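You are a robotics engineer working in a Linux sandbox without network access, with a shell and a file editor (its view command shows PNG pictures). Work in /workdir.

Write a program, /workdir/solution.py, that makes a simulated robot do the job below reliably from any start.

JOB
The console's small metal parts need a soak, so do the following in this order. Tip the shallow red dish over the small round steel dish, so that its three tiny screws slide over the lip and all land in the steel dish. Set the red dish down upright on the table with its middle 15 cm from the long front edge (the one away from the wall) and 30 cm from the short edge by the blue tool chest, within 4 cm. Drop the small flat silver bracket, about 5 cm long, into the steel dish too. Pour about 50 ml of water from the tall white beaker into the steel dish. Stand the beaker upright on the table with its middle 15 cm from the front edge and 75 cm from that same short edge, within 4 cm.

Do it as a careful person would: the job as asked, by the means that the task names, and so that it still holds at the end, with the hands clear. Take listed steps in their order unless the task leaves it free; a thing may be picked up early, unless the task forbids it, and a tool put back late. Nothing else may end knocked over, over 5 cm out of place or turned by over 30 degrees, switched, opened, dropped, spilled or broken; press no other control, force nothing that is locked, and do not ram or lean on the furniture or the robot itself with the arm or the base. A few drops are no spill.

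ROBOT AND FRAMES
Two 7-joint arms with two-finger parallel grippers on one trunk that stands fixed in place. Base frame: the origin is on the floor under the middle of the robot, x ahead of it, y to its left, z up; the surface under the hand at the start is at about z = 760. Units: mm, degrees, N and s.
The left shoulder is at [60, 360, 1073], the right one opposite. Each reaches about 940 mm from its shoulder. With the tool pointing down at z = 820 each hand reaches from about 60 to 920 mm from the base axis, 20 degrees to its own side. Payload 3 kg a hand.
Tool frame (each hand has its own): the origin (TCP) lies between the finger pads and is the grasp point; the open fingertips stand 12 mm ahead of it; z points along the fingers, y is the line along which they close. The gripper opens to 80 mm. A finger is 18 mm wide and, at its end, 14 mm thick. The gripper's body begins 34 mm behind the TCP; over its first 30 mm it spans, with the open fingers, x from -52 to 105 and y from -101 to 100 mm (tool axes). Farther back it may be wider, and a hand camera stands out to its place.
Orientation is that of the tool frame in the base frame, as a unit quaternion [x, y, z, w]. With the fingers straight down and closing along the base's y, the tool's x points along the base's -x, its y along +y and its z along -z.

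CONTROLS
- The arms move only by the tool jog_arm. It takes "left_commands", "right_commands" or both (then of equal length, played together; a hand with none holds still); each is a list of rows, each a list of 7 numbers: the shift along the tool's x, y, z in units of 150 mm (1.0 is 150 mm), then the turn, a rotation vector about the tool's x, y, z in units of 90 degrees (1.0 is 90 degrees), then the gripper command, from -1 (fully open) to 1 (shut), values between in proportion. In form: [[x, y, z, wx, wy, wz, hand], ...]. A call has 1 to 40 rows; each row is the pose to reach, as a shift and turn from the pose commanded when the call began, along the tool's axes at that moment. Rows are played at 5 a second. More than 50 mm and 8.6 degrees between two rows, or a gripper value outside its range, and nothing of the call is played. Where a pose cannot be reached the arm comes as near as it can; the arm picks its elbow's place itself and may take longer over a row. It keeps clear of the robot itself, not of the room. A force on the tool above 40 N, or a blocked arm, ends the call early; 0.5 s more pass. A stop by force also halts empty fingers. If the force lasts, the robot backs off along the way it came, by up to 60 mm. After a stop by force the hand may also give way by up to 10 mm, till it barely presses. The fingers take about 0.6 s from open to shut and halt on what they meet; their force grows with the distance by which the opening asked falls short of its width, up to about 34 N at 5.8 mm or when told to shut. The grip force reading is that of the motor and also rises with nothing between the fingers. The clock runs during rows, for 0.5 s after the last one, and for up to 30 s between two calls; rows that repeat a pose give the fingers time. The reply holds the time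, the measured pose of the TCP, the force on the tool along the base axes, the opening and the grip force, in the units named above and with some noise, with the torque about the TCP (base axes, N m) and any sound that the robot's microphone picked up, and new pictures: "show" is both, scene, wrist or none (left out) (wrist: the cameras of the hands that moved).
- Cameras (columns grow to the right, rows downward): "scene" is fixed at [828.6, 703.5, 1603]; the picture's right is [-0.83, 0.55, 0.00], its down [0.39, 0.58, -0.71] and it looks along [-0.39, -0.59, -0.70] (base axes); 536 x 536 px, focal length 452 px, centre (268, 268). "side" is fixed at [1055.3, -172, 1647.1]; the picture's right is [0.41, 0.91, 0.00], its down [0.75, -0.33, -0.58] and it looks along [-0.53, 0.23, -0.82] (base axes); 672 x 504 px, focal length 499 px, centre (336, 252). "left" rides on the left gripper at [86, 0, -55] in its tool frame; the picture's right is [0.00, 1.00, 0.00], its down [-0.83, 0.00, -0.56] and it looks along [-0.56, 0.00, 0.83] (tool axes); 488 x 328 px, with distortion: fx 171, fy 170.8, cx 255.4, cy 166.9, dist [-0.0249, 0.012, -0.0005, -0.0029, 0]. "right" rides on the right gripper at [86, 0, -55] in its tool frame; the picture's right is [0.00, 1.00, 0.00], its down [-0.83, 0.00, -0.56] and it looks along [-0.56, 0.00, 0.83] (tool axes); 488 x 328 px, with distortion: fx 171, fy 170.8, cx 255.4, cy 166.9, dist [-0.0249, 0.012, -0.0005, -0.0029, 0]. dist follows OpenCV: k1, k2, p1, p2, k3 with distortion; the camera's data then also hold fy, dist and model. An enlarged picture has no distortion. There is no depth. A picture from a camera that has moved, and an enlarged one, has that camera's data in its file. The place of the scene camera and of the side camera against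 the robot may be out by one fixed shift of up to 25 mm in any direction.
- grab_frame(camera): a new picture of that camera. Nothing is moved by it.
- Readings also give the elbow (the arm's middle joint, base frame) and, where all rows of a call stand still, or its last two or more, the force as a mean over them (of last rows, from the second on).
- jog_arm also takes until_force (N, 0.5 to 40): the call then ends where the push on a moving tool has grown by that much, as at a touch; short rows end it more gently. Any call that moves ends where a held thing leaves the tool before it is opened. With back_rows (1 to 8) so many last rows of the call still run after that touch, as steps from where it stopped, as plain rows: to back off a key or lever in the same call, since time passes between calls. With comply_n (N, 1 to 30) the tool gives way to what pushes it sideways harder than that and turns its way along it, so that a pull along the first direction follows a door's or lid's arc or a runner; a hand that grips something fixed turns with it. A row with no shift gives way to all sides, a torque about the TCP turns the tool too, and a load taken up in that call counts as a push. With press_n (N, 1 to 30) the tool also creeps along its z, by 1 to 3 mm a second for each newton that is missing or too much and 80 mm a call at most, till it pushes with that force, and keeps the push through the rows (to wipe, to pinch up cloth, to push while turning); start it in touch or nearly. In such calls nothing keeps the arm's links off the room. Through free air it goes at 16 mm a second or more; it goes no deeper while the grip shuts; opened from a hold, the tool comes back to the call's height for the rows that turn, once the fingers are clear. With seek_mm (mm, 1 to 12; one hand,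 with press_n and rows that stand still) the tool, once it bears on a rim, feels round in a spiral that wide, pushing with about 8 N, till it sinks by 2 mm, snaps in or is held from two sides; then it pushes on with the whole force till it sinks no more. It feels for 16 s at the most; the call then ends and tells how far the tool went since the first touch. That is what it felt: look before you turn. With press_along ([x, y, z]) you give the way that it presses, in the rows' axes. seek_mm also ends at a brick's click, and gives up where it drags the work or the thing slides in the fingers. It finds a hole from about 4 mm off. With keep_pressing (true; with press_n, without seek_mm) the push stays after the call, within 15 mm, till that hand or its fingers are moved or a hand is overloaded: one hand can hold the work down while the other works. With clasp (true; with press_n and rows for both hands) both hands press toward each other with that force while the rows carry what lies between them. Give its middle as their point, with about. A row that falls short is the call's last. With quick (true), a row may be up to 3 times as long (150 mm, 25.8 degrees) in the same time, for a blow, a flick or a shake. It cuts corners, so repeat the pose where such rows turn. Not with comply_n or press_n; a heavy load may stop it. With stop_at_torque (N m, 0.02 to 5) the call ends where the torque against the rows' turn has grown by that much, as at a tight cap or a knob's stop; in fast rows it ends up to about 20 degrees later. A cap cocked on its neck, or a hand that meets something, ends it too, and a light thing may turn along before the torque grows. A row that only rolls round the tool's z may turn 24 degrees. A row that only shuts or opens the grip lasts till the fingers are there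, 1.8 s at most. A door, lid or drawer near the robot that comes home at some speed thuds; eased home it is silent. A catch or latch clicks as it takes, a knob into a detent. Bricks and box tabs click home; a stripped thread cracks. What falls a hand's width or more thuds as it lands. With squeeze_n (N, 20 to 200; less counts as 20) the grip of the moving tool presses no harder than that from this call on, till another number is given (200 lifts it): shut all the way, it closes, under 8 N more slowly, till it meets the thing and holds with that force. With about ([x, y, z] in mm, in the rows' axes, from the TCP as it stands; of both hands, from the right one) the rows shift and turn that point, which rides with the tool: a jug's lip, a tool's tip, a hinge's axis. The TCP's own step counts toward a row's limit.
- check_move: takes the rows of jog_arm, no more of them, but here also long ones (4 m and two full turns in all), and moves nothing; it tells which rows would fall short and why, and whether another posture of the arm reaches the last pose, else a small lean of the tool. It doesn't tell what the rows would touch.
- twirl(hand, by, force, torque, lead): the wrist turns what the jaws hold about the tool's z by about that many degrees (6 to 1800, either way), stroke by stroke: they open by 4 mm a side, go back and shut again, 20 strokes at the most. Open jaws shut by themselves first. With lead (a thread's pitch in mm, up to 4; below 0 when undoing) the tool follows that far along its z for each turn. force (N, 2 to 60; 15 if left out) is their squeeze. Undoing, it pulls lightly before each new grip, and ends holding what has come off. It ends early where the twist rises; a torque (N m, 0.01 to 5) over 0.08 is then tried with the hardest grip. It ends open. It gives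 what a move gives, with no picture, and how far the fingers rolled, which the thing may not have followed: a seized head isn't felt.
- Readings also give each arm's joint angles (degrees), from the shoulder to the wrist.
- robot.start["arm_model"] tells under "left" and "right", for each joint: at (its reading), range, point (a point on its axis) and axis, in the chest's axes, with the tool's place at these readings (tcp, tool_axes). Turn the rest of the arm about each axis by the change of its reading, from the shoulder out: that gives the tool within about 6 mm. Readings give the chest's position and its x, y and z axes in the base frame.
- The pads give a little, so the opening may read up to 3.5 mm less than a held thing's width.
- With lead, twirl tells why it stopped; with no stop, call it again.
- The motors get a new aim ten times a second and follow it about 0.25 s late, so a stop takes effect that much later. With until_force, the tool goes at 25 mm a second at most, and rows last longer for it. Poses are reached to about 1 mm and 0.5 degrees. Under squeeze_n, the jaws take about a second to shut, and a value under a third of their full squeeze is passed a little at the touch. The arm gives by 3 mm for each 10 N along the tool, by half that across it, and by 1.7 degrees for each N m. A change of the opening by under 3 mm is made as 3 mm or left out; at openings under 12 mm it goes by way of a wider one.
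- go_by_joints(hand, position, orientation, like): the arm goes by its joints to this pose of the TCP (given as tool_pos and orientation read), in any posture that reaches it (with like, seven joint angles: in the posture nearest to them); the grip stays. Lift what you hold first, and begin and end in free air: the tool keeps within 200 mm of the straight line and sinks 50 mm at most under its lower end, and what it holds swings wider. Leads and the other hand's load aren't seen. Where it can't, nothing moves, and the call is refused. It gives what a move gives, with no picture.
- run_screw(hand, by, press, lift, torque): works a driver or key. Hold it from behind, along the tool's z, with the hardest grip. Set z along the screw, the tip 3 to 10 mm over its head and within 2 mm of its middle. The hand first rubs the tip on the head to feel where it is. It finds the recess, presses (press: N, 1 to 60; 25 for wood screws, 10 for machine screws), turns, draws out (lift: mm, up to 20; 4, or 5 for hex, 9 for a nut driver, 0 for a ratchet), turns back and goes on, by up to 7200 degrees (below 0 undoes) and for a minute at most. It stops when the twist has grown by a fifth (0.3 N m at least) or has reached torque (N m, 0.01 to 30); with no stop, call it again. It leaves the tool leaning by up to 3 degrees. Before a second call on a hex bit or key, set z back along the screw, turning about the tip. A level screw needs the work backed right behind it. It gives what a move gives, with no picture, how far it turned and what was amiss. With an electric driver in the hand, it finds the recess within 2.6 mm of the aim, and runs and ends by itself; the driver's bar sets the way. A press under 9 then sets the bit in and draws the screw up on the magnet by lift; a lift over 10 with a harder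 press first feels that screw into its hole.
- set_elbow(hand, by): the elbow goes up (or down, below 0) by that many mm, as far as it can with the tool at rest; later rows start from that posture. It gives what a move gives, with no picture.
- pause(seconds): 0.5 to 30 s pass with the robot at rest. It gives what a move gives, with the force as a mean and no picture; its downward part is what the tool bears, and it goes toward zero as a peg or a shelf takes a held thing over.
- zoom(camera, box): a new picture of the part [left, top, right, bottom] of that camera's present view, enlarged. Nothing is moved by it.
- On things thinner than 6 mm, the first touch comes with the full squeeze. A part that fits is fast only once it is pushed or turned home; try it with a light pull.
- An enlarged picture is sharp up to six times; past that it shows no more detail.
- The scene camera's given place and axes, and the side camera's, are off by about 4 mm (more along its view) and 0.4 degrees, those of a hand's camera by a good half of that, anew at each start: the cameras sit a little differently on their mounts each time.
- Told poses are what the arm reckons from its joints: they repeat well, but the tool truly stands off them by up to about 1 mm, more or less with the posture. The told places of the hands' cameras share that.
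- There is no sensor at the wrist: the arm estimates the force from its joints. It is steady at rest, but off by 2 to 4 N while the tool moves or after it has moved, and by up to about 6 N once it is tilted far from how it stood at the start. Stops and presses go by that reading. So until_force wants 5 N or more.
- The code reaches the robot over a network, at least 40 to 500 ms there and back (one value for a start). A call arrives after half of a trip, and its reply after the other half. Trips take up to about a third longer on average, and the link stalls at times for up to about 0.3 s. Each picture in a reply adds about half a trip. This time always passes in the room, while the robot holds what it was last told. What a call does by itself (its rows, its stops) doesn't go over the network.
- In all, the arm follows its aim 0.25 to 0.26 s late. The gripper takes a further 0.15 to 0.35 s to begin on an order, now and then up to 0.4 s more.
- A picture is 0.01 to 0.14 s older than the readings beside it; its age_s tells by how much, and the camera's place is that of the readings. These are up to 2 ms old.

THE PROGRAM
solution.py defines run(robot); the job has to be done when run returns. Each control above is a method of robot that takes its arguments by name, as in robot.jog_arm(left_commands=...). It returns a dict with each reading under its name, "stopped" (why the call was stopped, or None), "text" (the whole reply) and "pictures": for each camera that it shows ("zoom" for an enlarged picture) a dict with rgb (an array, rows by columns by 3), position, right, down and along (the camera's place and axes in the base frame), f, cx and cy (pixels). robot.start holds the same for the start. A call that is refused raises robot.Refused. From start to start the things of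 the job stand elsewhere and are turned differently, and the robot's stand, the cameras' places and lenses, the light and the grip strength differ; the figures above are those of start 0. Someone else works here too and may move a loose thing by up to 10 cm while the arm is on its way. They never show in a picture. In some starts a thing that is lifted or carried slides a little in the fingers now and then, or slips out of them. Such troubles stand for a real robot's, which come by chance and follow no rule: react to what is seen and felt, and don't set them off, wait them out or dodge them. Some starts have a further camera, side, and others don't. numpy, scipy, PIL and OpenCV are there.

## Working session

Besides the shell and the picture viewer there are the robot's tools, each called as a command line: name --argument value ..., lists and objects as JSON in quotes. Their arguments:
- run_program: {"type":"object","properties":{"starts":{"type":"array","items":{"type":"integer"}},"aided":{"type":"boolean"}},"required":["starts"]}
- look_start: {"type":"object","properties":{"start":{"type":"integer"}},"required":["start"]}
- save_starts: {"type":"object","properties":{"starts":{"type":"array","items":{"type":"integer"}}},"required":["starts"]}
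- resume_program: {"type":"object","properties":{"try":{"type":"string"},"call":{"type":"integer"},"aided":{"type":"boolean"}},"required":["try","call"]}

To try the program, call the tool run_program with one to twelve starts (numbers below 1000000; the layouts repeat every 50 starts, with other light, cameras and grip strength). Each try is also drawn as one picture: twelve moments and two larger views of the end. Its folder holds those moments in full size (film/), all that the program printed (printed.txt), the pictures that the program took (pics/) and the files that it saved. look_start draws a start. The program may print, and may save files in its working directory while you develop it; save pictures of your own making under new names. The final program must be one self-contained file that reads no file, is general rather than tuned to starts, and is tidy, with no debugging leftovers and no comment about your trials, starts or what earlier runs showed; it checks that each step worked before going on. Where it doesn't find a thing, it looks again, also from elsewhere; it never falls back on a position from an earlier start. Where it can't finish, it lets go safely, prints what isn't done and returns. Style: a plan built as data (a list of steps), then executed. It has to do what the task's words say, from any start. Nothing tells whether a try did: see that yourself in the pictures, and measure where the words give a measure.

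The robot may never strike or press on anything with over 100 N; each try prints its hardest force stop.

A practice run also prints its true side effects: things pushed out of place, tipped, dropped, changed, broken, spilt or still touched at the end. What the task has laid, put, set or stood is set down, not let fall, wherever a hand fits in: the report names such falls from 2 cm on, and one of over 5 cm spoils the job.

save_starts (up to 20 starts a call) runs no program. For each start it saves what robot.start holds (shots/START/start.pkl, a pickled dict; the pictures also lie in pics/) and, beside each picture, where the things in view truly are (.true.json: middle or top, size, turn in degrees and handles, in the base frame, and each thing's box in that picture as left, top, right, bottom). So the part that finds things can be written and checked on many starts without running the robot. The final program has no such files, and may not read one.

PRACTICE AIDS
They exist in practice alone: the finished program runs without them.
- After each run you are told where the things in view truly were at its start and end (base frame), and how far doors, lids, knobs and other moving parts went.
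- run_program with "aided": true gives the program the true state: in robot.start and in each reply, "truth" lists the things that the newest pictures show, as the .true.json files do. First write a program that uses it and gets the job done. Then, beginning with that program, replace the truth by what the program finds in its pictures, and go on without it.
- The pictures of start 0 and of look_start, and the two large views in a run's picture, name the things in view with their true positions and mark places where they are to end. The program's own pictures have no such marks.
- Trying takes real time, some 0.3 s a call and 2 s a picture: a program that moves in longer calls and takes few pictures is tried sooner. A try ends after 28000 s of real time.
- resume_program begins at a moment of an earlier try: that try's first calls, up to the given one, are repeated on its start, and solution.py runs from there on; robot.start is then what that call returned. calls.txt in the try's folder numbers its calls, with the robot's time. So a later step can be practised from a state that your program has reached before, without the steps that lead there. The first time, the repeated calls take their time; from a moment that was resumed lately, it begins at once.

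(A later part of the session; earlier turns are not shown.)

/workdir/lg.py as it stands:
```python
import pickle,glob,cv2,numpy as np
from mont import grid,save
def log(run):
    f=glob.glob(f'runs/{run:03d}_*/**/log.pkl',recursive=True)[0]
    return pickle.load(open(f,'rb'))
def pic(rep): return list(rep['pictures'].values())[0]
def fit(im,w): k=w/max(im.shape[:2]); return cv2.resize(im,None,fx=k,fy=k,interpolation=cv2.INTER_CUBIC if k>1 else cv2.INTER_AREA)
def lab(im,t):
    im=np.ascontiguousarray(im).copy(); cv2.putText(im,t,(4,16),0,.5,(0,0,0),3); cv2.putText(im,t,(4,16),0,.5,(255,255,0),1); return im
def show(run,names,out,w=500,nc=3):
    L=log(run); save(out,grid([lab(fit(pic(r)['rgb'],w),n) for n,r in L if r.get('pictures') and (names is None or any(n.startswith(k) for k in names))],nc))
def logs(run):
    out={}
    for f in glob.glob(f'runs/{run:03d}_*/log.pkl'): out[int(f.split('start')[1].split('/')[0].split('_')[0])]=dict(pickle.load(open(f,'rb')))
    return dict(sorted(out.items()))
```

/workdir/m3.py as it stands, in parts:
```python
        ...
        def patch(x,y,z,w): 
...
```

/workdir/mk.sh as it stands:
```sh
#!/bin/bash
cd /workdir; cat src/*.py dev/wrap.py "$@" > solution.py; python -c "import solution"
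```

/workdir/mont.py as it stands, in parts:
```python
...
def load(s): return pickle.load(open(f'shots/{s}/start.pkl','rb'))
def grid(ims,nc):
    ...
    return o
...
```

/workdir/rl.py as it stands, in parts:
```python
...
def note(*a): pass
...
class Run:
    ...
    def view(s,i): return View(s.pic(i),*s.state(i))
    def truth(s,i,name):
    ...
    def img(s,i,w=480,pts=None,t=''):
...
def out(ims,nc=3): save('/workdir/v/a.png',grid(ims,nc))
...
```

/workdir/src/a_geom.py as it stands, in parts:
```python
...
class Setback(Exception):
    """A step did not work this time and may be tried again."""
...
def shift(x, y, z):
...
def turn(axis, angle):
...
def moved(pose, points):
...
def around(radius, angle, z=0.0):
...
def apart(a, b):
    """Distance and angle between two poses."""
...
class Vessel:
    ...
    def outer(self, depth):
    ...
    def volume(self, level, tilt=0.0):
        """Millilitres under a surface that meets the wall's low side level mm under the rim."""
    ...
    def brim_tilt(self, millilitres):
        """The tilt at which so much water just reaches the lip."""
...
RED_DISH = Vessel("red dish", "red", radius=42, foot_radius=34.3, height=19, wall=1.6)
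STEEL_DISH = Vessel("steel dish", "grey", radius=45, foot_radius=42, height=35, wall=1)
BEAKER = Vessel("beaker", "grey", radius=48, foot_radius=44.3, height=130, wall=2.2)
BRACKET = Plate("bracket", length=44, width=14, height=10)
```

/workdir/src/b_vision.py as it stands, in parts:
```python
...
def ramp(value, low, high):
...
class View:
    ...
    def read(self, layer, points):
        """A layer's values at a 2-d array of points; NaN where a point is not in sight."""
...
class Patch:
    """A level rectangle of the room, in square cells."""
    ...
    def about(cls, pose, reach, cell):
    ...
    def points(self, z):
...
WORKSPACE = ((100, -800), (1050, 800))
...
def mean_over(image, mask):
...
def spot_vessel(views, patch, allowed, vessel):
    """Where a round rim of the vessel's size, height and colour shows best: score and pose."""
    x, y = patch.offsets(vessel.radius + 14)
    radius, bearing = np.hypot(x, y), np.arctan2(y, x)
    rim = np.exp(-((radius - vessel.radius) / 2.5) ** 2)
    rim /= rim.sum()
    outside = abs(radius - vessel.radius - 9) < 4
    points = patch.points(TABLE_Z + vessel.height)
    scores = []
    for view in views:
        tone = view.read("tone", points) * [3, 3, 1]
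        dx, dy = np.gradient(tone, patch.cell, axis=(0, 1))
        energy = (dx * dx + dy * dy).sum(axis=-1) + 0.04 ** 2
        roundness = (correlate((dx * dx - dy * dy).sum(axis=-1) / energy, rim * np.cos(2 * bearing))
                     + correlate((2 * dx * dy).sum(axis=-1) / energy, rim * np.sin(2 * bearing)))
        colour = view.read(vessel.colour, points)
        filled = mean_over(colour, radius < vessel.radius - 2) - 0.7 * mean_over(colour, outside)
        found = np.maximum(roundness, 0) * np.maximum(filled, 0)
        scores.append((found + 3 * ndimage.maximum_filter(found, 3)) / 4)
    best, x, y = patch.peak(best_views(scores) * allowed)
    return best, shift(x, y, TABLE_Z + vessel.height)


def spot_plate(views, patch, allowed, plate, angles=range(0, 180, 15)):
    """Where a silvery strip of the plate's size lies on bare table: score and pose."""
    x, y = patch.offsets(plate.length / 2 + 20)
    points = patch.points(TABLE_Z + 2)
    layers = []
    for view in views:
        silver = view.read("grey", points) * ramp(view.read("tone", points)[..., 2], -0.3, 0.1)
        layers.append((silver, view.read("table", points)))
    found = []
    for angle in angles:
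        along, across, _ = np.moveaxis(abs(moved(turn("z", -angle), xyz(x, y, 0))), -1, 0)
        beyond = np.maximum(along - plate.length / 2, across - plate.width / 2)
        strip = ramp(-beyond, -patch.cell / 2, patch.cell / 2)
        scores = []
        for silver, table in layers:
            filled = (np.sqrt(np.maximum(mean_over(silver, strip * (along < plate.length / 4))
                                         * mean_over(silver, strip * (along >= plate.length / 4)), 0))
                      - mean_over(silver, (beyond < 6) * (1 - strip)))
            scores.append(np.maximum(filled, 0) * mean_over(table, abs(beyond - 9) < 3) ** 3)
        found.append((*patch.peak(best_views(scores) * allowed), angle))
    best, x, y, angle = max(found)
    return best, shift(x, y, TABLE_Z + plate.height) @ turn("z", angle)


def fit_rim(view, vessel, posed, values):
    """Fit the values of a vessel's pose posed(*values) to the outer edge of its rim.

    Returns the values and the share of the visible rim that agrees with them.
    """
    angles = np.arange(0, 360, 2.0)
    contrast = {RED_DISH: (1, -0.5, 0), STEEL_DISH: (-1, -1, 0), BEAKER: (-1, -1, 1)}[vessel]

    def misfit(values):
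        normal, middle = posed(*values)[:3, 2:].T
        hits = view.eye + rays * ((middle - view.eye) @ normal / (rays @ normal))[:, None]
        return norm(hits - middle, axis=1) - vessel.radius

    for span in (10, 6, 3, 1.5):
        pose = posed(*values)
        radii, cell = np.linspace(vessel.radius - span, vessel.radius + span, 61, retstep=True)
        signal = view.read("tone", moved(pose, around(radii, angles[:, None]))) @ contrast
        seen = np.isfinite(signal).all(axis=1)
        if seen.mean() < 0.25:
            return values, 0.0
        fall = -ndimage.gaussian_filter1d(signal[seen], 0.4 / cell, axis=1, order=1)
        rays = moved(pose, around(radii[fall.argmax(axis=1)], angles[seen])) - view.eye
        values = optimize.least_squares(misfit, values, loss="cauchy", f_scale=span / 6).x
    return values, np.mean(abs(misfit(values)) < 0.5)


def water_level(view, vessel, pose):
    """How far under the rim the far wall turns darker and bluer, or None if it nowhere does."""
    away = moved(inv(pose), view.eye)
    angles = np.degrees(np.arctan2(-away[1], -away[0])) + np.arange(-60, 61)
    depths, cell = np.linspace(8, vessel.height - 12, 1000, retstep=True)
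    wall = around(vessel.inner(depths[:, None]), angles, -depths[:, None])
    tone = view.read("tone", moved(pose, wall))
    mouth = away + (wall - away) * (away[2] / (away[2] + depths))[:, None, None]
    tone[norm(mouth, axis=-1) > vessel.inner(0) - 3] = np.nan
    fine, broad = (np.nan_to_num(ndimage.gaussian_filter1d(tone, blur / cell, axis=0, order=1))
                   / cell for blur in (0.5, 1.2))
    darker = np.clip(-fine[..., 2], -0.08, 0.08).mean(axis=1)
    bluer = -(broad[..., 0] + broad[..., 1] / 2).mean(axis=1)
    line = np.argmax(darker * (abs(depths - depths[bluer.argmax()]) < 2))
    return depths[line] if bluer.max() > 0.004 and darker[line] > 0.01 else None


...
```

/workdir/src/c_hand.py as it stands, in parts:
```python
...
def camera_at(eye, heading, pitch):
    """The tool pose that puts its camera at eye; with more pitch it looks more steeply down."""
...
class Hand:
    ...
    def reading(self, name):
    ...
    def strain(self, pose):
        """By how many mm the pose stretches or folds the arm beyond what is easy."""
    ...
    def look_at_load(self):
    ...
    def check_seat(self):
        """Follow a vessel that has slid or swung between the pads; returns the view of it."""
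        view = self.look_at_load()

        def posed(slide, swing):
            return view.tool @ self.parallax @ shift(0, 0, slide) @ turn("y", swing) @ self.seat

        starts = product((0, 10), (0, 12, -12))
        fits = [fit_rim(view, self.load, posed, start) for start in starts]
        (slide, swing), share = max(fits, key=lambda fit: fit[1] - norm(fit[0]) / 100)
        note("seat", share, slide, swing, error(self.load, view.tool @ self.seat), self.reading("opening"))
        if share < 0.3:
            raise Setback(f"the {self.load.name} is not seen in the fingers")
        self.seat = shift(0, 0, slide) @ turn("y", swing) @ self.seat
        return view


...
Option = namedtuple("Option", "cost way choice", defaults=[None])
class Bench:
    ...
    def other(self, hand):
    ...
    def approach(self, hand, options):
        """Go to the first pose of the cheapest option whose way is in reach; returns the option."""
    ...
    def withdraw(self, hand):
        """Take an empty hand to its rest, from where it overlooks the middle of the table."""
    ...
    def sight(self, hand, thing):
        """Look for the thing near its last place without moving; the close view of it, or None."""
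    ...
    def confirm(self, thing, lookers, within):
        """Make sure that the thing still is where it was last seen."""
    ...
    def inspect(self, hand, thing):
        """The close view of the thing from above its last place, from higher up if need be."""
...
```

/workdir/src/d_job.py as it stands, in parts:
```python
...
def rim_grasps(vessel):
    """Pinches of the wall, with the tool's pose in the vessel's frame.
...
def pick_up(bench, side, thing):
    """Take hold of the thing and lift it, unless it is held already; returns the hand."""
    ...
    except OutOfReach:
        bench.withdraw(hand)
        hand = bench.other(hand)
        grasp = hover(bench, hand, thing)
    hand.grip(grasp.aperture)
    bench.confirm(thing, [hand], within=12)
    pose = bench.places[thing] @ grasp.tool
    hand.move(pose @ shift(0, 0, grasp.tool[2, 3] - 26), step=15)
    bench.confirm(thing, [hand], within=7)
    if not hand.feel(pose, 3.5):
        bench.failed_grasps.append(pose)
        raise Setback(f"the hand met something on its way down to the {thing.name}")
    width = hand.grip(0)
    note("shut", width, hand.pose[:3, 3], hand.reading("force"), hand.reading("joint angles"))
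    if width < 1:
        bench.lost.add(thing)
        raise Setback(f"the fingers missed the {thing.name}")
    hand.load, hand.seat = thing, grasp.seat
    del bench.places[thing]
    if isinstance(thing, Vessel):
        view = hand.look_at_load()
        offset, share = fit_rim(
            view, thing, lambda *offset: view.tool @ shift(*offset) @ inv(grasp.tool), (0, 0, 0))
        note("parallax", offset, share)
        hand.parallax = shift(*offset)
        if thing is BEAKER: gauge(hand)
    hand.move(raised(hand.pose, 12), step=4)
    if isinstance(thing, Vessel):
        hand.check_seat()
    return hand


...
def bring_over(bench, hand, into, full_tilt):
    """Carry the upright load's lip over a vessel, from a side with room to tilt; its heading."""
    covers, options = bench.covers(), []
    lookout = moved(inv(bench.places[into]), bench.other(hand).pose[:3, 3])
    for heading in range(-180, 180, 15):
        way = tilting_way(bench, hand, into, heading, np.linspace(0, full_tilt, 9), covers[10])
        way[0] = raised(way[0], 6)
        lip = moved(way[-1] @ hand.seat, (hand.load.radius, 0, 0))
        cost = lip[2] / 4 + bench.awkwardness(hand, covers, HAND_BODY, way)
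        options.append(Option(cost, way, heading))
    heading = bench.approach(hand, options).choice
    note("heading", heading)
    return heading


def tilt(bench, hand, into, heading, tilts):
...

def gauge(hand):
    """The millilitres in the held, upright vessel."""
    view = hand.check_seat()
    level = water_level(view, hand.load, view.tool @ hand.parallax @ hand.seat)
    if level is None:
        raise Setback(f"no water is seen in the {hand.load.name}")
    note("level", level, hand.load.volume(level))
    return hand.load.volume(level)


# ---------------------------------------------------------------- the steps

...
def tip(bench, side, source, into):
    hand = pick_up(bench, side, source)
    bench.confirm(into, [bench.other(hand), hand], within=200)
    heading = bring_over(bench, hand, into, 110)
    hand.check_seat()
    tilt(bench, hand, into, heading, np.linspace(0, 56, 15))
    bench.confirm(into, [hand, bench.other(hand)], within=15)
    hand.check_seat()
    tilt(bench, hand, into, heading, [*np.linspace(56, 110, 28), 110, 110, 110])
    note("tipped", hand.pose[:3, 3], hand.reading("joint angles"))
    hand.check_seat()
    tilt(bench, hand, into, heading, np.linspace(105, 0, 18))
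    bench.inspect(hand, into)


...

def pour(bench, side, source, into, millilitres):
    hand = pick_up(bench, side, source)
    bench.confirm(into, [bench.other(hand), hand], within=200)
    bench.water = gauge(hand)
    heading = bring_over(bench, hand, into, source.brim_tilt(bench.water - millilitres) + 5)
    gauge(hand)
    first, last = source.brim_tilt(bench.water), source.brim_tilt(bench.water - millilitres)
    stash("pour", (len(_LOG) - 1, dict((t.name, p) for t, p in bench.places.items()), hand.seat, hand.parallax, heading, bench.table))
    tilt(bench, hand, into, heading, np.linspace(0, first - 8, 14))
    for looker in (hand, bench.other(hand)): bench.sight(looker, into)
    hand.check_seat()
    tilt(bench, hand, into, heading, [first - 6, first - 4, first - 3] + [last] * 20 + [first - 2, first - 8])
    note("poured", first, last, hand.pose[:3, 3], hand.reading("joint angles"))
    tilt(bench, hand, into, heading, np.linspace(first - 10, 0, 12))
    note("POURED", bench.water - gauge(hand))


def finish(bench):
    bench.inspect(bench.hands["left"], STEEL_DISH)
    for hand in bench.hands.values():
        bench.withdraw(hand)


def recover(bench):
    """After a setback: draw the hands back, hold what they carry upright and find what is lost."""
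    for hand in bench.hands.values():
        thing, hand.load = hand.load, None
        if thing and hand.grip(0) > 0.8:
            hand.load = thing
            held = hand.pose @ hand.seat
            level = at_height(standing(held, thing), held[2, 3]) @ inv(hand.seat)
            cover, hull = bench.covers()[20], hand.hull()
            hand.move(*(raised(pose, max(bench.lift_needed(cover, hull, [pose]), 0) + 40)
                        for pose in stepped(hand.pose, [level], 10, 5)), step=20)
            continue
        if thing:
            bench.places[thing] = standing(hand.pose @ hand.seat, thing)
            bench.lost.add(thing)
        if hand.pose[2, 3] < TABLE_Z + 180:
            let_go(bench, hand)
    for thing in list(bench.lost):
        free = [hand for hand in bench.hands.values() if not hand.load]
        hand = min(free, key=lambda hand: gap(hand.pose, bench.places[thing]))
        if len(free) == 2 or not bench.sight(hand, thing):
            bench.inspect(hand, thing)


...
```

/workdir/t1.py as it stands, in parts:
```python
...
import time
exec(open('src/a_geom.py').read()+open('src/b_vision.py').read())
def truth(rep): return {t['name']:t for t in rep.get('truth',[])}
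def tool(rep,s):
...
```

```bash
cd /workdir && python -c "
from rl import *
r=Run(11)
ims=[r.img(i) for i in (103,105,106,112,63,72)]
for i in (103,106,112):
    v=r.view(i); L=v.layers; ims.append(fit(np.uint8(np.dstack([L['table'],L['grey']*ramp(L['tone'][...,2],-.3,.1),L['grey']])*255),480))
out(ims)
"
```

```text
(no output)
```

View /workdir/v/a.png

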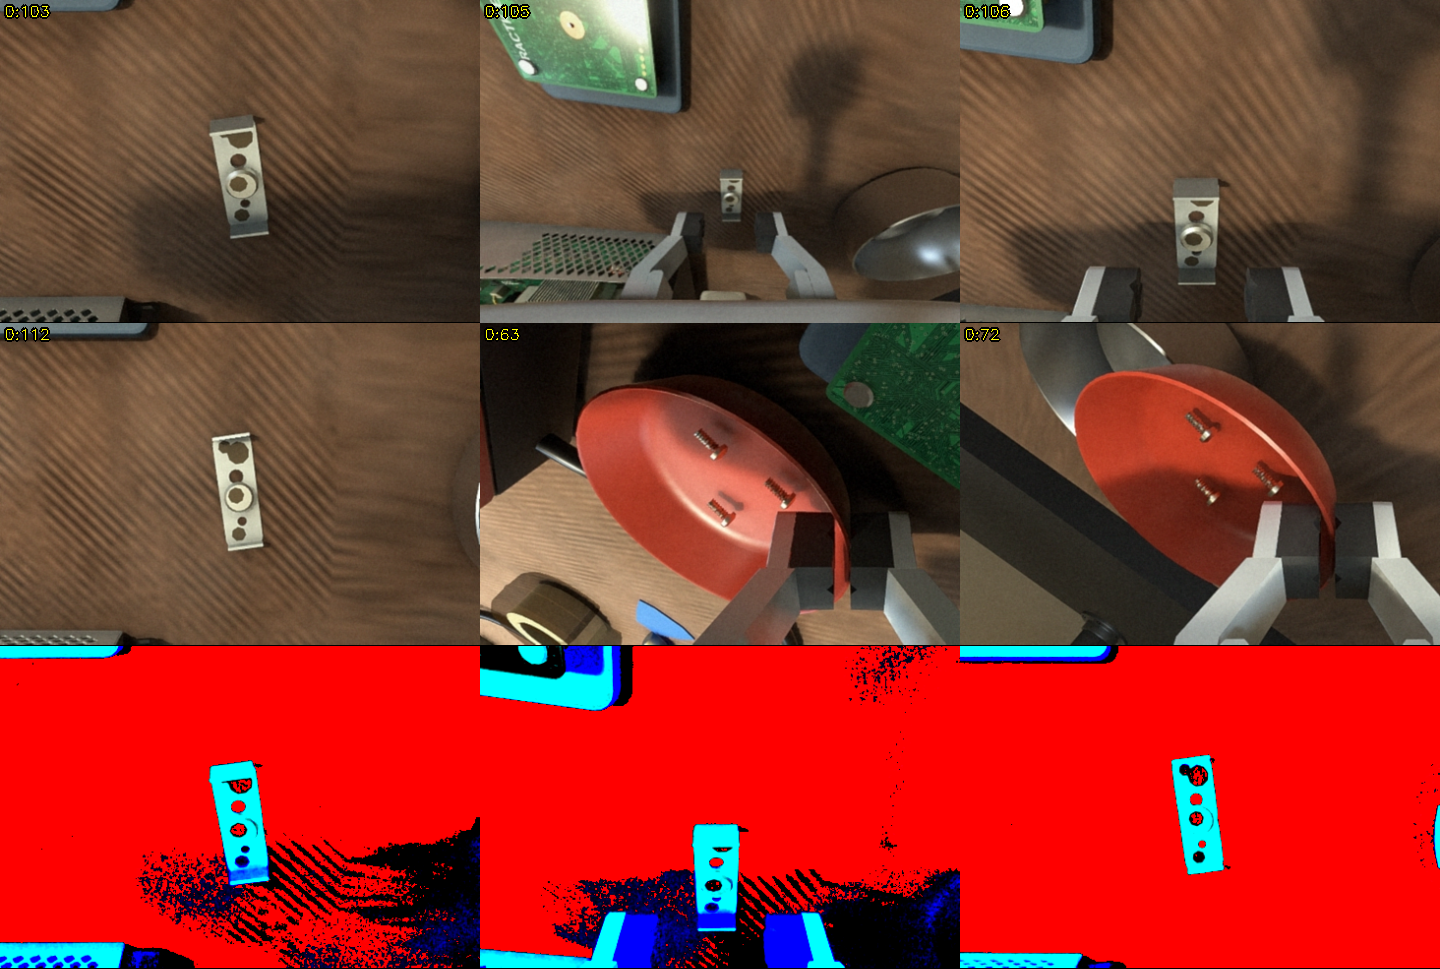

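```bash
cd /workdir && python - <<'E'
s=open('src/b_vision.py').read()
old=s[s.index("    for view in views:\n        silver ="):s.index("    found = []\n    for angle in angles")]
new='''    for view in views:
        redder, yellower, lighter = view.read("tone", points).transpose(2, 0, 1)
        shade = np.minimum(ndimage.gaussian_filter(np.nan_to_num(lighter), 10 / patch.cell), 0)
        shaded = (lighter < -0.45) & (abs(redder + 0.06) < 0.18) & (abs(yellower + 0.06) < 0.2)
        bare = np.nan_to_num(np.maximum(view.read("table", points), shaded), nan=0.8)
        layers.append((view.read("grey", points) * ramp(lighter - shade, -0.25, 0.15), bare))
'''
s=s.replace(old,new).replace("for silver, table in layers:","for silver, bare in layers:").replace("mean_over(table, abs(beyond - 9) < 3) ** 3","mean_over(bare, abs(beyond - 9) < 3) ** 3")
s=s.replace('''        signal = view.read("tone", moved(pose, around(radii, angles[:, None]))) @ contrast
''','''        tone = view.read("tone", moved(pose, around(radii, angles[:, None])))
        wall_shows = around(1, angles) @ moved(inv(pose), view.eye) > vessel.radius
        signal = tone @ contrast + tone[..., 2] * wall_shows[:, None] * (vessel is RED_DISH)
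''')
open('src/b_vision.py','w').write(s)
s=open('src/d_job.py').read()
s=s.replace("bench.confirm(thing, [hand], within=7)","bench.confirm(thing, [hand], within=9)")
open('src/d_job.py','w').write(s)
E
cat > t3.py <<'E'
from rl import *
r=Run(11)
for i in (102,103,105,106,111,112,119,120):
    v=r.view(i); tp=r.truth(i,BRACKET)['centre']; z='dist' not in v.camera or v.camera['dist'] is None
    P=Patch.about(shift(*tp),55 if z else 200,.5 if z else 2); an=range(0,180,2 if z else 15)
    sc,p=spot_plate([v],P,True,BRACKET,an); s2,p2=spot_plate([v],P,norm(P.points(0)[...,:2]-tp[:2],axis=-1)>40,BRACKET,an)
    print(i,'%.2f %.2f'%(sc,s2),p[:2,3]-tp[:2],p2[:2,3])
V=[r.view(i) for i in range(49) if r.log[i][0]=='grab_frame']; P=Patch(*WORKSPACE,2.5)
print(spot_plate(V,P,True,BRACKET)[0],spot_plate(V,P,(P.x>340)&(norm(P.points(0)[...,:2]-tp[:2],axis=-1)>40),BRACKET))
g=[g for g in rim_grasps(RED_DISH)][0]
for i in (63,66,72,77,80,91):
    v=r.view(i)
    if i==63: off,sh=fit_rim(v,RED_DISH,lambda *o:v.tool@shift(*o)@inv(g.tool),(0,0,0)); print(off,sh)
    print(i,fit_rim(v,RED_DISH,lambda a,b:v.tool@shift(*off)@shift(0,0,a)@turn('y',b)@g.seat,(0,0)))
E
python t3.py; ./mk.sh
```

```text
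102 0.58 0.16 [0. 4.] [710.  74.]
103 0.60 0.01 [0.5 1. ] [660.5  44.5]
105 0.52 0.14 [0. 0.] [722.  72.]
106 0.51 0.01 [ 1.  -0.5] [646.5  49.5]
111 0.67 0.22 [0. 2.] [690. 142.]
112 0.69 0.00 [0.5 1.5] [619. -26.]
119 0.52 0.13 [0. 2.] [720.  72.]
120 0.54 0.01 [ 1.  -0.5] [641.5  50. ]
0.6772143 (np.float32(0.31817964), array([[  0.7,  -0.7,   0. , 932.5],
       [  0.7,   0.7,   0. , 532.5],
       [  0. ,   0. ,   1. , 770. ],
       [  0. ,   0. ,   0. ,   1. ]]))
[-4.3 -1.   5.1] 0.7033898305084746
63 (array([-0.5,  2.3]), np.float64(0.5462184873949579))
66 (array([-4.1,  1.2]), np.float64(0.5169491525423728))
72 (array([-1.4, -2.2]), np.float64(0.4444444444444444))
77 (array([-4.2,  1.5]), np.float64(0.6016949152542372))
80 (array([-1.9,  0.4]), np.float64(0.5508474576271186))
91 (array([-2.4, -0.2]), np.float64(0.7457627118644068))
```

```bash
cd /workdir && cat > t3.py <<'E'
from rl import *
r=Run(11)
g=[g for g in rim_grasps(RED_DISH)][0]
ims=[]
for i in (63,66,72,77,80,91):
    v=r.view(i)
    ims.append(r.img(i,pts=moved(v.tool@(inv(g.tool) if i==63 else g.seat),around(42,np.arange(0,360,5)))))
out(ims)
E
python t3.py
```

```text
(no output)
```

View /workdir/v/a.png

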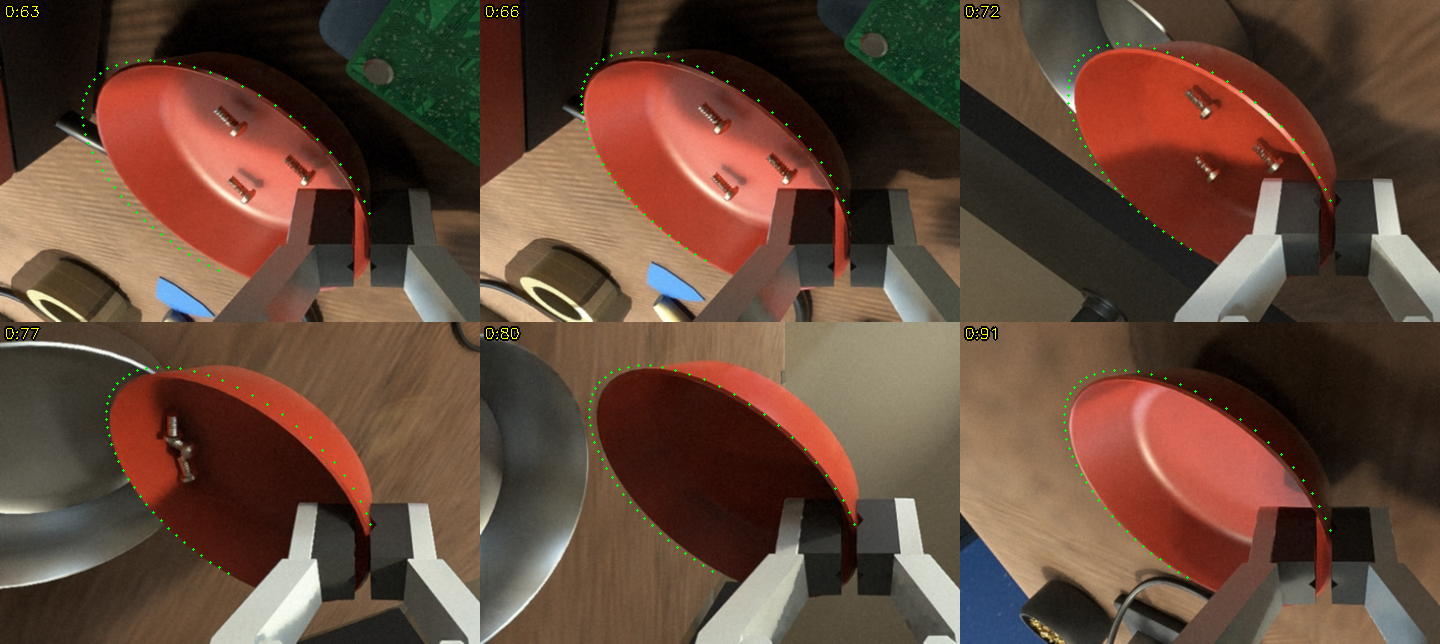

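```bash
cd /workdir && python - <<'E'
s=open('src/b_vision.py').read()
i=s.index('def fit_rim'); j=s.index('def water_level')
s=s[:i]+'''def fit_rim(view, vessel, posed, values):
    """Fit the values of a vessel's pose posed(*values) to the outer edge of its rim.

    Where a red rim stands against its own wall, the foot's edge is taken instead.
    Returns the values and the share of the visible edge that agrees with them.
    """
    angles = np.arange(0, 360, 2.0)
    contrast = {RED_DISH: (1, -0.5, 0), STEEL_DISH: (-1, -1, 0), BEAKER: (-1, -1, 1)}[vessel]
    normals = around(1, angles, -np.tan(np.radians(vessel.flare)))
    wall_shows = normals @ moved(inv(posed(*values)), view.eye) > vessel.radius
    depths = vessel.height * (wall_shows & (vessel.colour == "red"))

    def misfit(values):
        back = inv(posed(*values))
        eye, ends = moved(back, view.eye), moved(back, edge)
        hits = eye + (ends - eye) * ((eye[2] + depths[seen]) / (eye[2] - ends[:, 2]))[:, None]
        return norm(hits[:, :2], axis=1) - vessel.outer(depths[seen])

    for span in (10, 6, 3, 1.5):
        beyond, cell = np.linspace(-span, span, 61, retstep=True)
        ring = around(vessel.outer(depths) + beyond[:, None], angles, -depths)
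        ring = moved(posed(*values), ring)
        signal = view.read("tone", ring) @ contrast
        seen = np.flatnonzero(np.isfinite(signal).all(axis=0))
        if len(seen) < len(angles) / 4:
            return values, 0.0
        rise = ndimage.gaussian_filter1d(signal[:, seen], 0.4 / cell, axis=0, order=1)
        edge = ring[rise.argmin(axis=0), seen]
        values = optimize.least_squares(misfit, values, loss="cauchy", f_scale=span / 6).x
    return values, np.mean(abs(misfit(values)) < 0.5)


'''+s[j:]
open('src/b_vision.py','w').write(s)
s=open('src/d_job.py').read()
s=s.replace("shift(*offset) @ inv(grasp.tool), (0, 0, 0))","shift(*offset) @ grasp.seat, (0, 0, 0))")
open('src/d_job.py','w').write(s)
E
cat > t3.py <<'E'
from rl import *
r=Run(11)
g=[g for g in rim_grasps(RED_DISH)][0]
for i in (56,59,98): print(fit_rim(r.view(i),RED_DISH,shift,np.r_[r.truth(i,RED_DISH)['centre'][:2],779]),r.truth(i,RED_DISH)['centre'])
for i in (63,66,72,77,80,91):
    v=r.view(i)
    if i==63: off,sh=fit_rim(v,RED_DISH,lambda *o:v.tool@shift(*o)@g.seat,(0,0,0)); print(off,sh)
    print(i,fit_rim(v,RED_DISH,lambda a,b:v.tool@shift(*off)@shift(0,0,a)@turn('y',b)@g.seat,(0,0)))
E
python t3.py; ./mk.sh
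```

```text
(array([ 791.3, -139.9,  777.9]), np.float64(0.8611111111111112)) [790.0, -140.0, 770.0]
(array([ 792.7, -140.2,  777. ]), np.float64(0.7718120805369127)) [790.0, -140.0, 770.0]
(array([ 474.5, -269. ,  777.2]), np.float64(0.9611111111111111)) [472.0, -268.0, 770.0]
[-1.8 -1.6 -1.4] 0.7049180327868853
63 (array([-0.2,  1.1]), np.float64(0.6065573770491803))
66 (array([ 3.1, -0.4]), np.float64(0.68))
72 (array([ 4.7, -2.4]), np.float64(0.512))
77 (array([ 3.2, -0.5]), np.float64(0.416))
80 (array([ 5.6, -1.7]), np.float64(0.5511811023622047))
91 (array([ 4.9, -2. ]), np.float64(0.6904761904761905))
```

```bash
cd /workdir && python - <<'E'
s=open('src/b_vision.py').read()
i=s.index('def fit_rim'); j=s.index('def water_level')
s=s[:i]+'''def fit_rim(view, vessel, posed, values):
    """Fit the values of a vessel's pose posed(*values) to the outer edge of its rim.

    Returns the values and the share of the visible rim that agrees with them.
    """
    angles = np.arange(0, 360, 2.0)
    contrast = {RED_DISH: (1, -0.5, 0), STEEL_DISH: (-1, -1, 0), BEAKER: (-1, -1, 1)}[vessel]

    def misfit(values):
        normal, middle = posed(*values)[:3, 2:].T
        hits = view.eye + rays * ((middle - view.eye) @ normal / (rays @ normal))[:, None]
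        return norm(hits - middle, axis=1) - vessel.radius

    for span in (10, 6, 3, 1.5):
        radii, cell = np.linspace(vessel.radius - span, vessel.radius + span, 61, retstep=True)
        ring = moved(posed(*values), around(radii[:, None], angles))
        signal = view.read("tone", ring) @ contrast
        seen = np.flatnonzero(np.isfinite(signal).all(axis=0))
        if len(seen) < len(angles) / 4:
            return values, 0.0
        rise = ndimage.gaussian_filter1d(signal[:, seen], 0.4 / cell, axis=0, order=1)
        rays = ring[rise.argmin(axis=0), seen] - view.eye
        values = optimize.least_squares(misfit, values, loss="cauchy", f_scale=span / 6).x
    return values, np.mean(abs(misfit(values)) < 0.5)


'''+s[j:]
open('src/b_vision.py','w').write(s)
s=open('src/d_job.py').read()
s=s.replace('''    if isinstance(thing, Vessel):
        view = hand.look_at_load()''','''    if thing is BEAKER:
        view = hand.look_at_load()''').replace('''    if isinstance(thing, Vessel):
        hand.check_seat()
    return hand''','''    return hand''')
s=s.replace('''    heading = bring_over(bench, hand, into, 110)
    hand.check_seat()''','''    heading = bring_over(bench, hand, into, 110)''').replace('''within=15)
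    hand.check_seat()''','within=15)').replace('''hand.reading("joint angles"))
    hand.check_seat()''','''hand.reading("joint angles"))''').replace('''    heading = bench.approach(hand, options).choice
    hand.check_seat()''','''    heading = bench.approach(hand, options).choice
    if thing is BEAKER:
        hand.check_seat()''').replace('''np.linspace(105, 0, 18))
''','''np.linspace(105, 0, 18))
    hand.look_at_load(); note("emptied")
''')
open('src/d_job.py','w').write(s)
E
./mk.sh
```

```text
(no output)
```

run_program --starts '[0]' --aided true

```text
start 0: the program ran to its end; ended at 186 s after 146 calls; force stops 0; side effects: water jug is still touched; picture: runs/012_start0/film.png
truly, at the start (base frame, mm): screw dish middle [790.0, -140.0, 770.0], turned -90.0 degrees; steel rinse dish middle [513.0, 9.0, 778.0], turned -165.0 degrees; work table middle [830.0, 300.0, 383.0], turned -90.0 degrees; drive bracket middle [640.0, 10.0, 765.0], turned -82.0 degrees; water beaker middle [449.0, 449.0, 825.0], turned -136.0 degrees; alcohol bottle cap middle [624.0, 222.0, 924.0], turned -89.0 degrees; soldering station power key middle [740.0, -222.0, 846.0], slid to -0.0 (shut 0.0, open 2.0); flux bottle nozzle cap middle [630.0, 284.0, 857.0], turned -90.0 degrees; soldering iron lead middle [630.0, -256.0, 769.0]; temperature dial middle [782.0, -274.0, 853.0], turned to -120.0 degrees (shut -120.0, open 120.0); isopropyl alcohol bottle middle [624.0, 222.0, 844.0], turned -89.0 degrees; practice board middle [705.0, -95.0, 770.0], turned -90.0 degrees; soldering station middle [770.0, -250.0, 802.0], turned -90.0 degrees; flux bottle middle [630.0, 284.0, 803.0], turned -90.0 degrees; soldering iron middle [757.0, -365.0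, 800.0], turned 0.0 degrees; console front cover middle [680.0, 201.0, 785.0], turned -90.0 degrees
truly, at the end (base frame, mm): screw dish middle [472.0, -267.0, 770.0], turned -119.0 degrees; steel rinse dish middle [513.0, 9.0, 778.0], turned -165.0 degrees; case screw middle [536.0, -14.0, 766.0], turned -24.0 degrees; work table middle [830.0, 300.0, 383.0], turned -90.0 degrees; drive bracket middle [514.0, 8.0, 769.0], turned 179.0 degrees; water beaker middle [451.0, 454.0, 956.0], turned -131.0 degrees; flux bottle nozzle cap middle [630.0, 284.0, 857.0], turned -90.0 degrees; alcohol bottle cap middle [624.0, 222.0, 924.0], turned -89.0 degrees; flux bottle middle [630.0, 284.0, 803.0], turned -90.0 degrees; near box latch middle [724.0, 441.0, 778.0], turned to -0.0 degrees (shut 0.0, open 90.0); isopropyl alcohol bottle middle [624.0, 222.0, 844.0], turned -89.0 degrees; resistor box lid middle [769.0, 385.0, 791.0], turned to -0.0 degrees (shut 0.0, open 105.0); resistor kit box middle [769.0, 386.0, 772.0], turned -90.0 degrees; antistatic foam block middle [796.0, 398.0, 799.0], turned -19.0 degrees; programmer board middle [811.0, 405.0, 814.0], turned 82.0 degrees; console front cover middle [680.0, 201.0, 785.0], turned -90.0 degrees
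truly, parts that move: soldering station power key slides from 0 (shut) to 2 (open) mm: -0 at the start, -0 to -0 on the way, -0 at the end; temperature dial turns from -120 (shut) to 120 (open) degrees: -120 at the start, -120 to -120 on the way, -120 at the end; cooling fan rotor turns from 0 (shut) to 360 (open) degrees: -0 at the start, -0 to -0 on the way, -0 at the end; near box latch turns from 0 (shut) to 90 (open) degrees: -0 at the start, -0 to -0 on the way, -0 at the end; resistor box lid turns from 0 (shut) to 105 (open) degrees: -0 at the start, -0 to -0 on the way, -0 at the end; brass wool slides from 0 (shut) to 12 (open) mm: -0 at the start, -0 to -0 on the way, -0 at the end; fume extractor key slides from 0 (shut) to 2 (open) mm: -0 at the start, -0 to -0 on the way, -0 at the end
pour 50 ml into the steel dish: no water is seen in the beaker
pour 50 ml into the steel dish: no water is seen in the beaker
pour 50 ml into the steel dish: no water is seen in the beaker
pour 50 ml into the steel dish: no water is seen in the beaker
```

```bash
cd /workdir && sed -n '/== drop/,$p' runs/012*/notes.txt | cut -c1-150
```

```text
[86 125s] == drop the bracket into the steel dish
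[88 129s] grasp right 1.70 32 [90.  0. -0.]
[91 131s] sight right bracket 0.59 0.58 1 [640.5  11. ] err [0.5 1.  0. ] 0 deg tilt 0/0
[94 134s] sight right bracket 0.51 0.54 1 [641.  10.] err [1. 0. 0.] 0 deg tilt 0/0
[96 139s] shut 12.70 [640.6  10.7 772.8] [1.5, -1.6, 1.9] [24.5, 48.9, 9.3, 91.5, -11.1, 40.5, -58.8]
[101 146s] sight right steel dish 0.54 0.93 0.99 [514.7   7.9] err [ 1.7 -1.1 -0.5] tilt 0/0
[104 147s] sight right steel dish 0.25 0.96 0.98 [513.7   8.2] err [ 0.7 -0.8 -0.5] tilt 0/0
[111 155s] sight right steel dish 0.80 0.98 0.99 [514.9   8.2] err [ 1.9 -0.8 -0.5] tilt 0/0
[111 155s] == pour 50 ml into the steel dish
[116 167s] grasp left 0.02 30 [-0.  -1.6 -0. ]
[119 169s] sight left beaker 0.63 0.97 1.01 [452.  452.2] err [3.  3.2 0. ] tilt 0/0
[122 170s] sight left beaker 0.39 0.82 1.02 [452.6 451.7] err [3.6 2.7 0. ] tilt 0/0
[124 176s] shut 3.60 [451.8 498.3 865.9] [-2.4, 1.0, 1.7] [-22.1, 1.7, 2.5, 153.2, 3.9, 25.7, -23.2]
[126 176s] parallax [-3.1  4.  -0.8] 0.62
[128 176s] seat 0.63 -0.14 -0.01 err [-0.2 -1.5  0.3] tilt 0/0 3.60
[128 176s] SETBACK no water is seen in the beaker
[132 179s] sight right steel dish 0.49 0.82 1.00 [513.4   9. ] err [ 0.4  0.  -0.5] tilt 0/0
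[134 179s] seat 0.64 0.25 0.57 err [-0.9 -1.6  0.4] tilt 0/1 3.60
[134 179s] SETBACK no water is seen in the beaker
[138 182s] sight right steel dish 0.49 0.81 1.00 [513.3   9.1] err [ 0.3  0.1 -0.5] tilt 0/0
[140 182s] seat 0.42 -1.93 -1.96 err [-1.1 -2.  -0.7] tilt 0/1 3.60
[140 182s] SETBACK no water is seen in the beaker
[144 185s] sight right steel dish 0.49 0.83 1.00 [513.3   9.1] err [ 0.3  0.1 -0.5] tilt 0/0
[146 185s] seat 0.52 -0.11 -0.82 err [ 0.8 -1.9  2.8] tilt 0/2 3.60
[146 185s] SETBACK no water is seen in the beaker
```

```bash
cd /workdir && cat > t3.py <<'E'
from rl import *
r=Run(12)
g=[g for g in rim_grasps(BEAKER)][0]
ims=[r.img(119),r.img(122)]
for i in (126,134,140):
    v=r.view(i)
    off,sh=fit_rim(v,BEAKER,lambda *o:v.tool@shift(*o)@g.seat,(0,0,0)); print(off,sh)
    ims.append(r.img(i,pts=moved(v.tool@shift(*off)@g.seat,around(48,np.arange(0,360,5)))))
ims.append(r.img(111))
out(ims)
E
python t3.py
```

```text
[-3.1  4.  -0.8] 0.6210526315789474
[-3.9  3.3 -0.4] 0.631578947368421
[-1.7  6.3 -3.3] 0.4673913043478261
```

View /workdir/v/a.png

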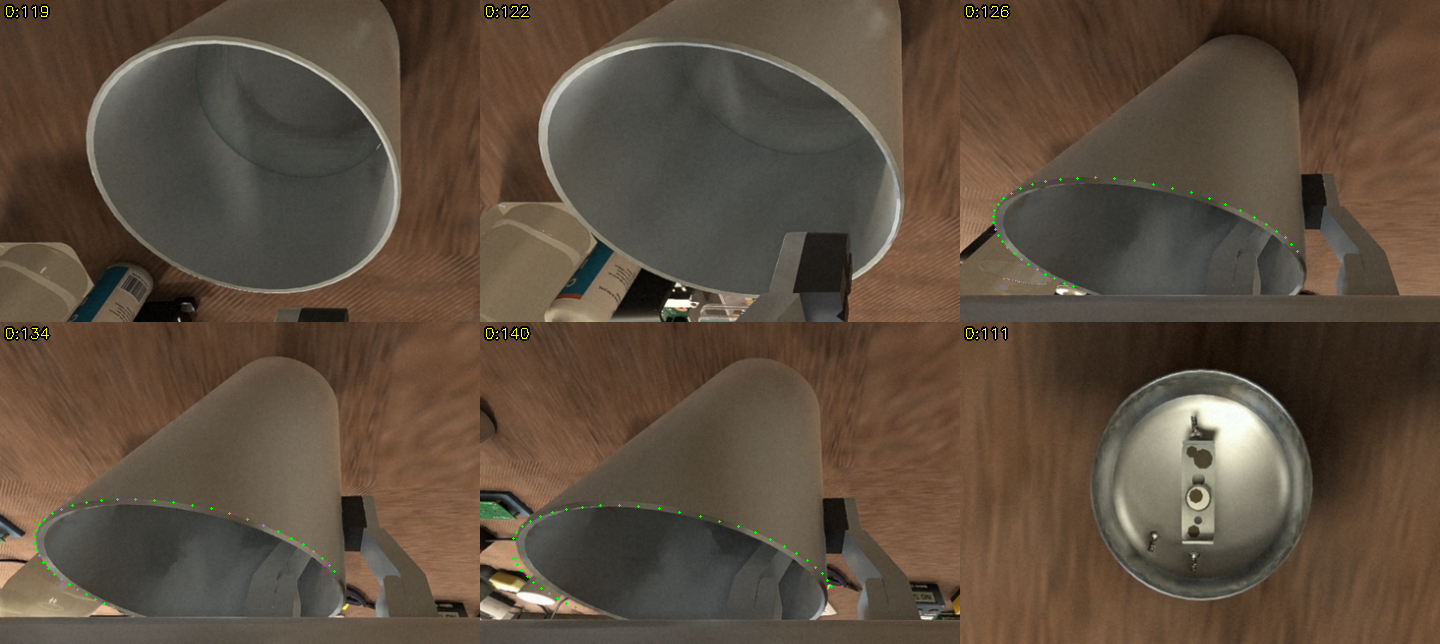

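```bash
cd /workdir && python -c "
from lg import *
print([n for n,r in log(5)])
show(5,['l_t50','lz_t50','lz_t56','l_t60','side_t60','steel0'],'v/a.png',500,3)"
```

```text
['lev0_0', 'lev0_70', 'l_shut', 'lz_shut', 'side_shut', 'l_lift', 'lz_lift', 'side_lift', 'l_over', 'lz_over', 'side_over', 'l_t50', 'lz_t50', 'side_t50', 'l_t56', 'lz_t56', 'side_t56', 'l_t60', 'lz_t60', 'side_t60', 'l_t62', 'lz_t62', 'side_t62', 'l_t64', 'lz_t64', 'side_t64', 'l_t66', 'lz_t66', 'side_t66', 'l_t68', 'lz_t68', 'side_t68', 'l_t70', 'lz_t70', 'side_t70', 'l_t72', 'lz_t72', 'side_t72', 'l_wait', 'lz_wait', 'side_wait', 'l_back', 'lz_back', 'side_back', 'l_set', 'lev1_0', 'lev1_70', 'steel0', 'steel25']
```

View /workdir/v/a.png

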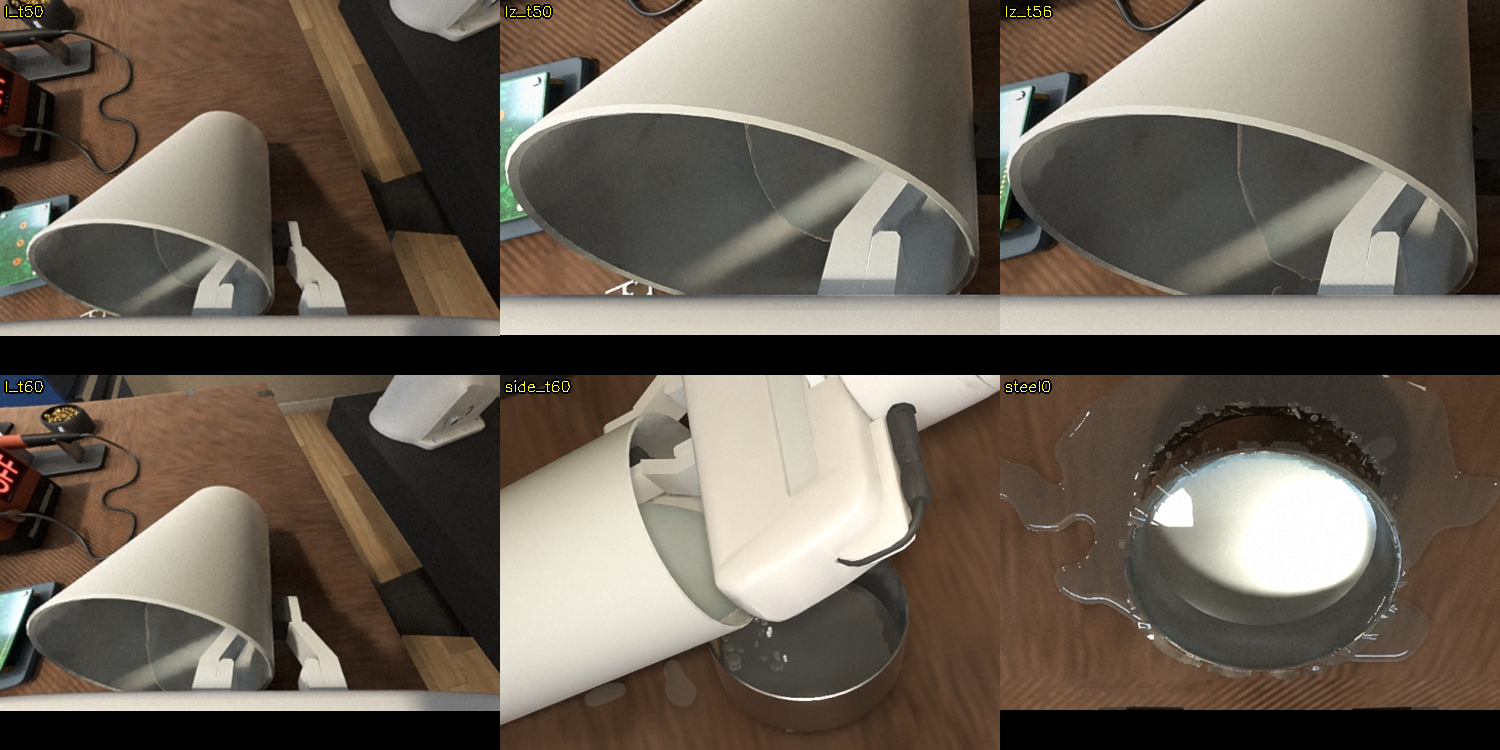

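```bash
cd /workdir && python - <<'E'
s=open('src/d_job.py').read()
i=s.index('def gauge('); j=s.index('# ---------------------------------------------------------------- the steps')
s=s[:i]+'''def gauge(bench, hand, vessel):
    """The millilitres in a standing vessel, once two slanting looks into it agree."""
    headings, found = set(range(-90, 91, 30)), []
    for _ in range(5):
        rim, options = bench.places[vessel][:3, 3], []
        for heading in headings:
            pose = camera_at(rim - around(85, heading, -135), heading, 0)
            options.append(Option(hand.strain(pose) + apart(hand.pose, pose)[1] / 5, [pose], heading))
        headings.remove(bench.approach(hand, options).choice)
        view = bench.sight(hand, vessel)
        if view is None:
            bench.inspect(hand, vessel)
            continue
        middle, _ = fit_rim(view, vessel, shift, bench.places[vessel][:3, 3])
        level = water_level(view, vessel, shift(*middle))
        note("level", level, level and vessel.volume(level))
        if level is not None:
            alike = [other for other in found if abs(other - level) < 1]
            if alike:
                return vessel.volume(np.mean([level, *alike]))
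            found.append(level)
    raise Setback(f"the water in the {vessel.name} cannot be made out")


'''+s[j:]
s=s.replace("        if thing is BEAKER: gauge(hand)\n","")
i=s.index('def pour('); j=s.index('def recover(')
s=s[:i]+'''def pour(bench, side, source, into, millilitres):
    if bench.water is None:
        bench.withdraw(bench.other(bench.hands[side]))
        bench.water = gauge(bench, bench.hands[side], source)
    hand = pick_up(bench, side, source)
    hand.check_seat()
    bench.confirm(into, [bench.other(hand), hand], within=200)
    first, last = source.brim_tilt(bench.water), source.brim_tilt(bench.water - millilitres)
    heading = bring_over(bench, hand, into, last + 5)
    hand.check_seat()
    tilt(bench, hand, into, heading, np.linspace(0, first - 8, 14))
    for looker in (hand, bench.other(hand)): bench.sight(looker, into)
    hand.check_seat()
    tilt(bench, hand, into, heading, [first - 6, first - 4, first - 3] + [last] * 15 + [first - 2, first - 8])
    note("poured", first, last, hand.pose[:3, 3], hand.reading("joint angles"))
    hand.check_seat()
    tilt(bench, hand, into, heading, np.linspace(first - 10, 0, 12))


def finish(bench):
    note("POURED", bench.water - gauge(bench, bench.hands["left"], BEAKER))
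    bench.inspect(bench.hands["left"], STEEL_DISH)
    for hand in bench.hands.values():
        bench.withdraw(hand)


'''+s[j:]
open('src/d_job.py','w').write(s)
s=open('src/c_hand.py').read()
s=s.replace('''        if share < 0.3:
            raise Setback(f"the {self.load.name} is not seen in the fingers")
        self.seat = shift(0, 0, slide) @ turn("y", swing) @ self.seat
''','').replace("starts = product((0, 10), (0, 12, -12))","starts = [(0, 0)]")
open('src/c_hand.py','w').write(s)
E
./mk.sh
```

```text
(no output)
```

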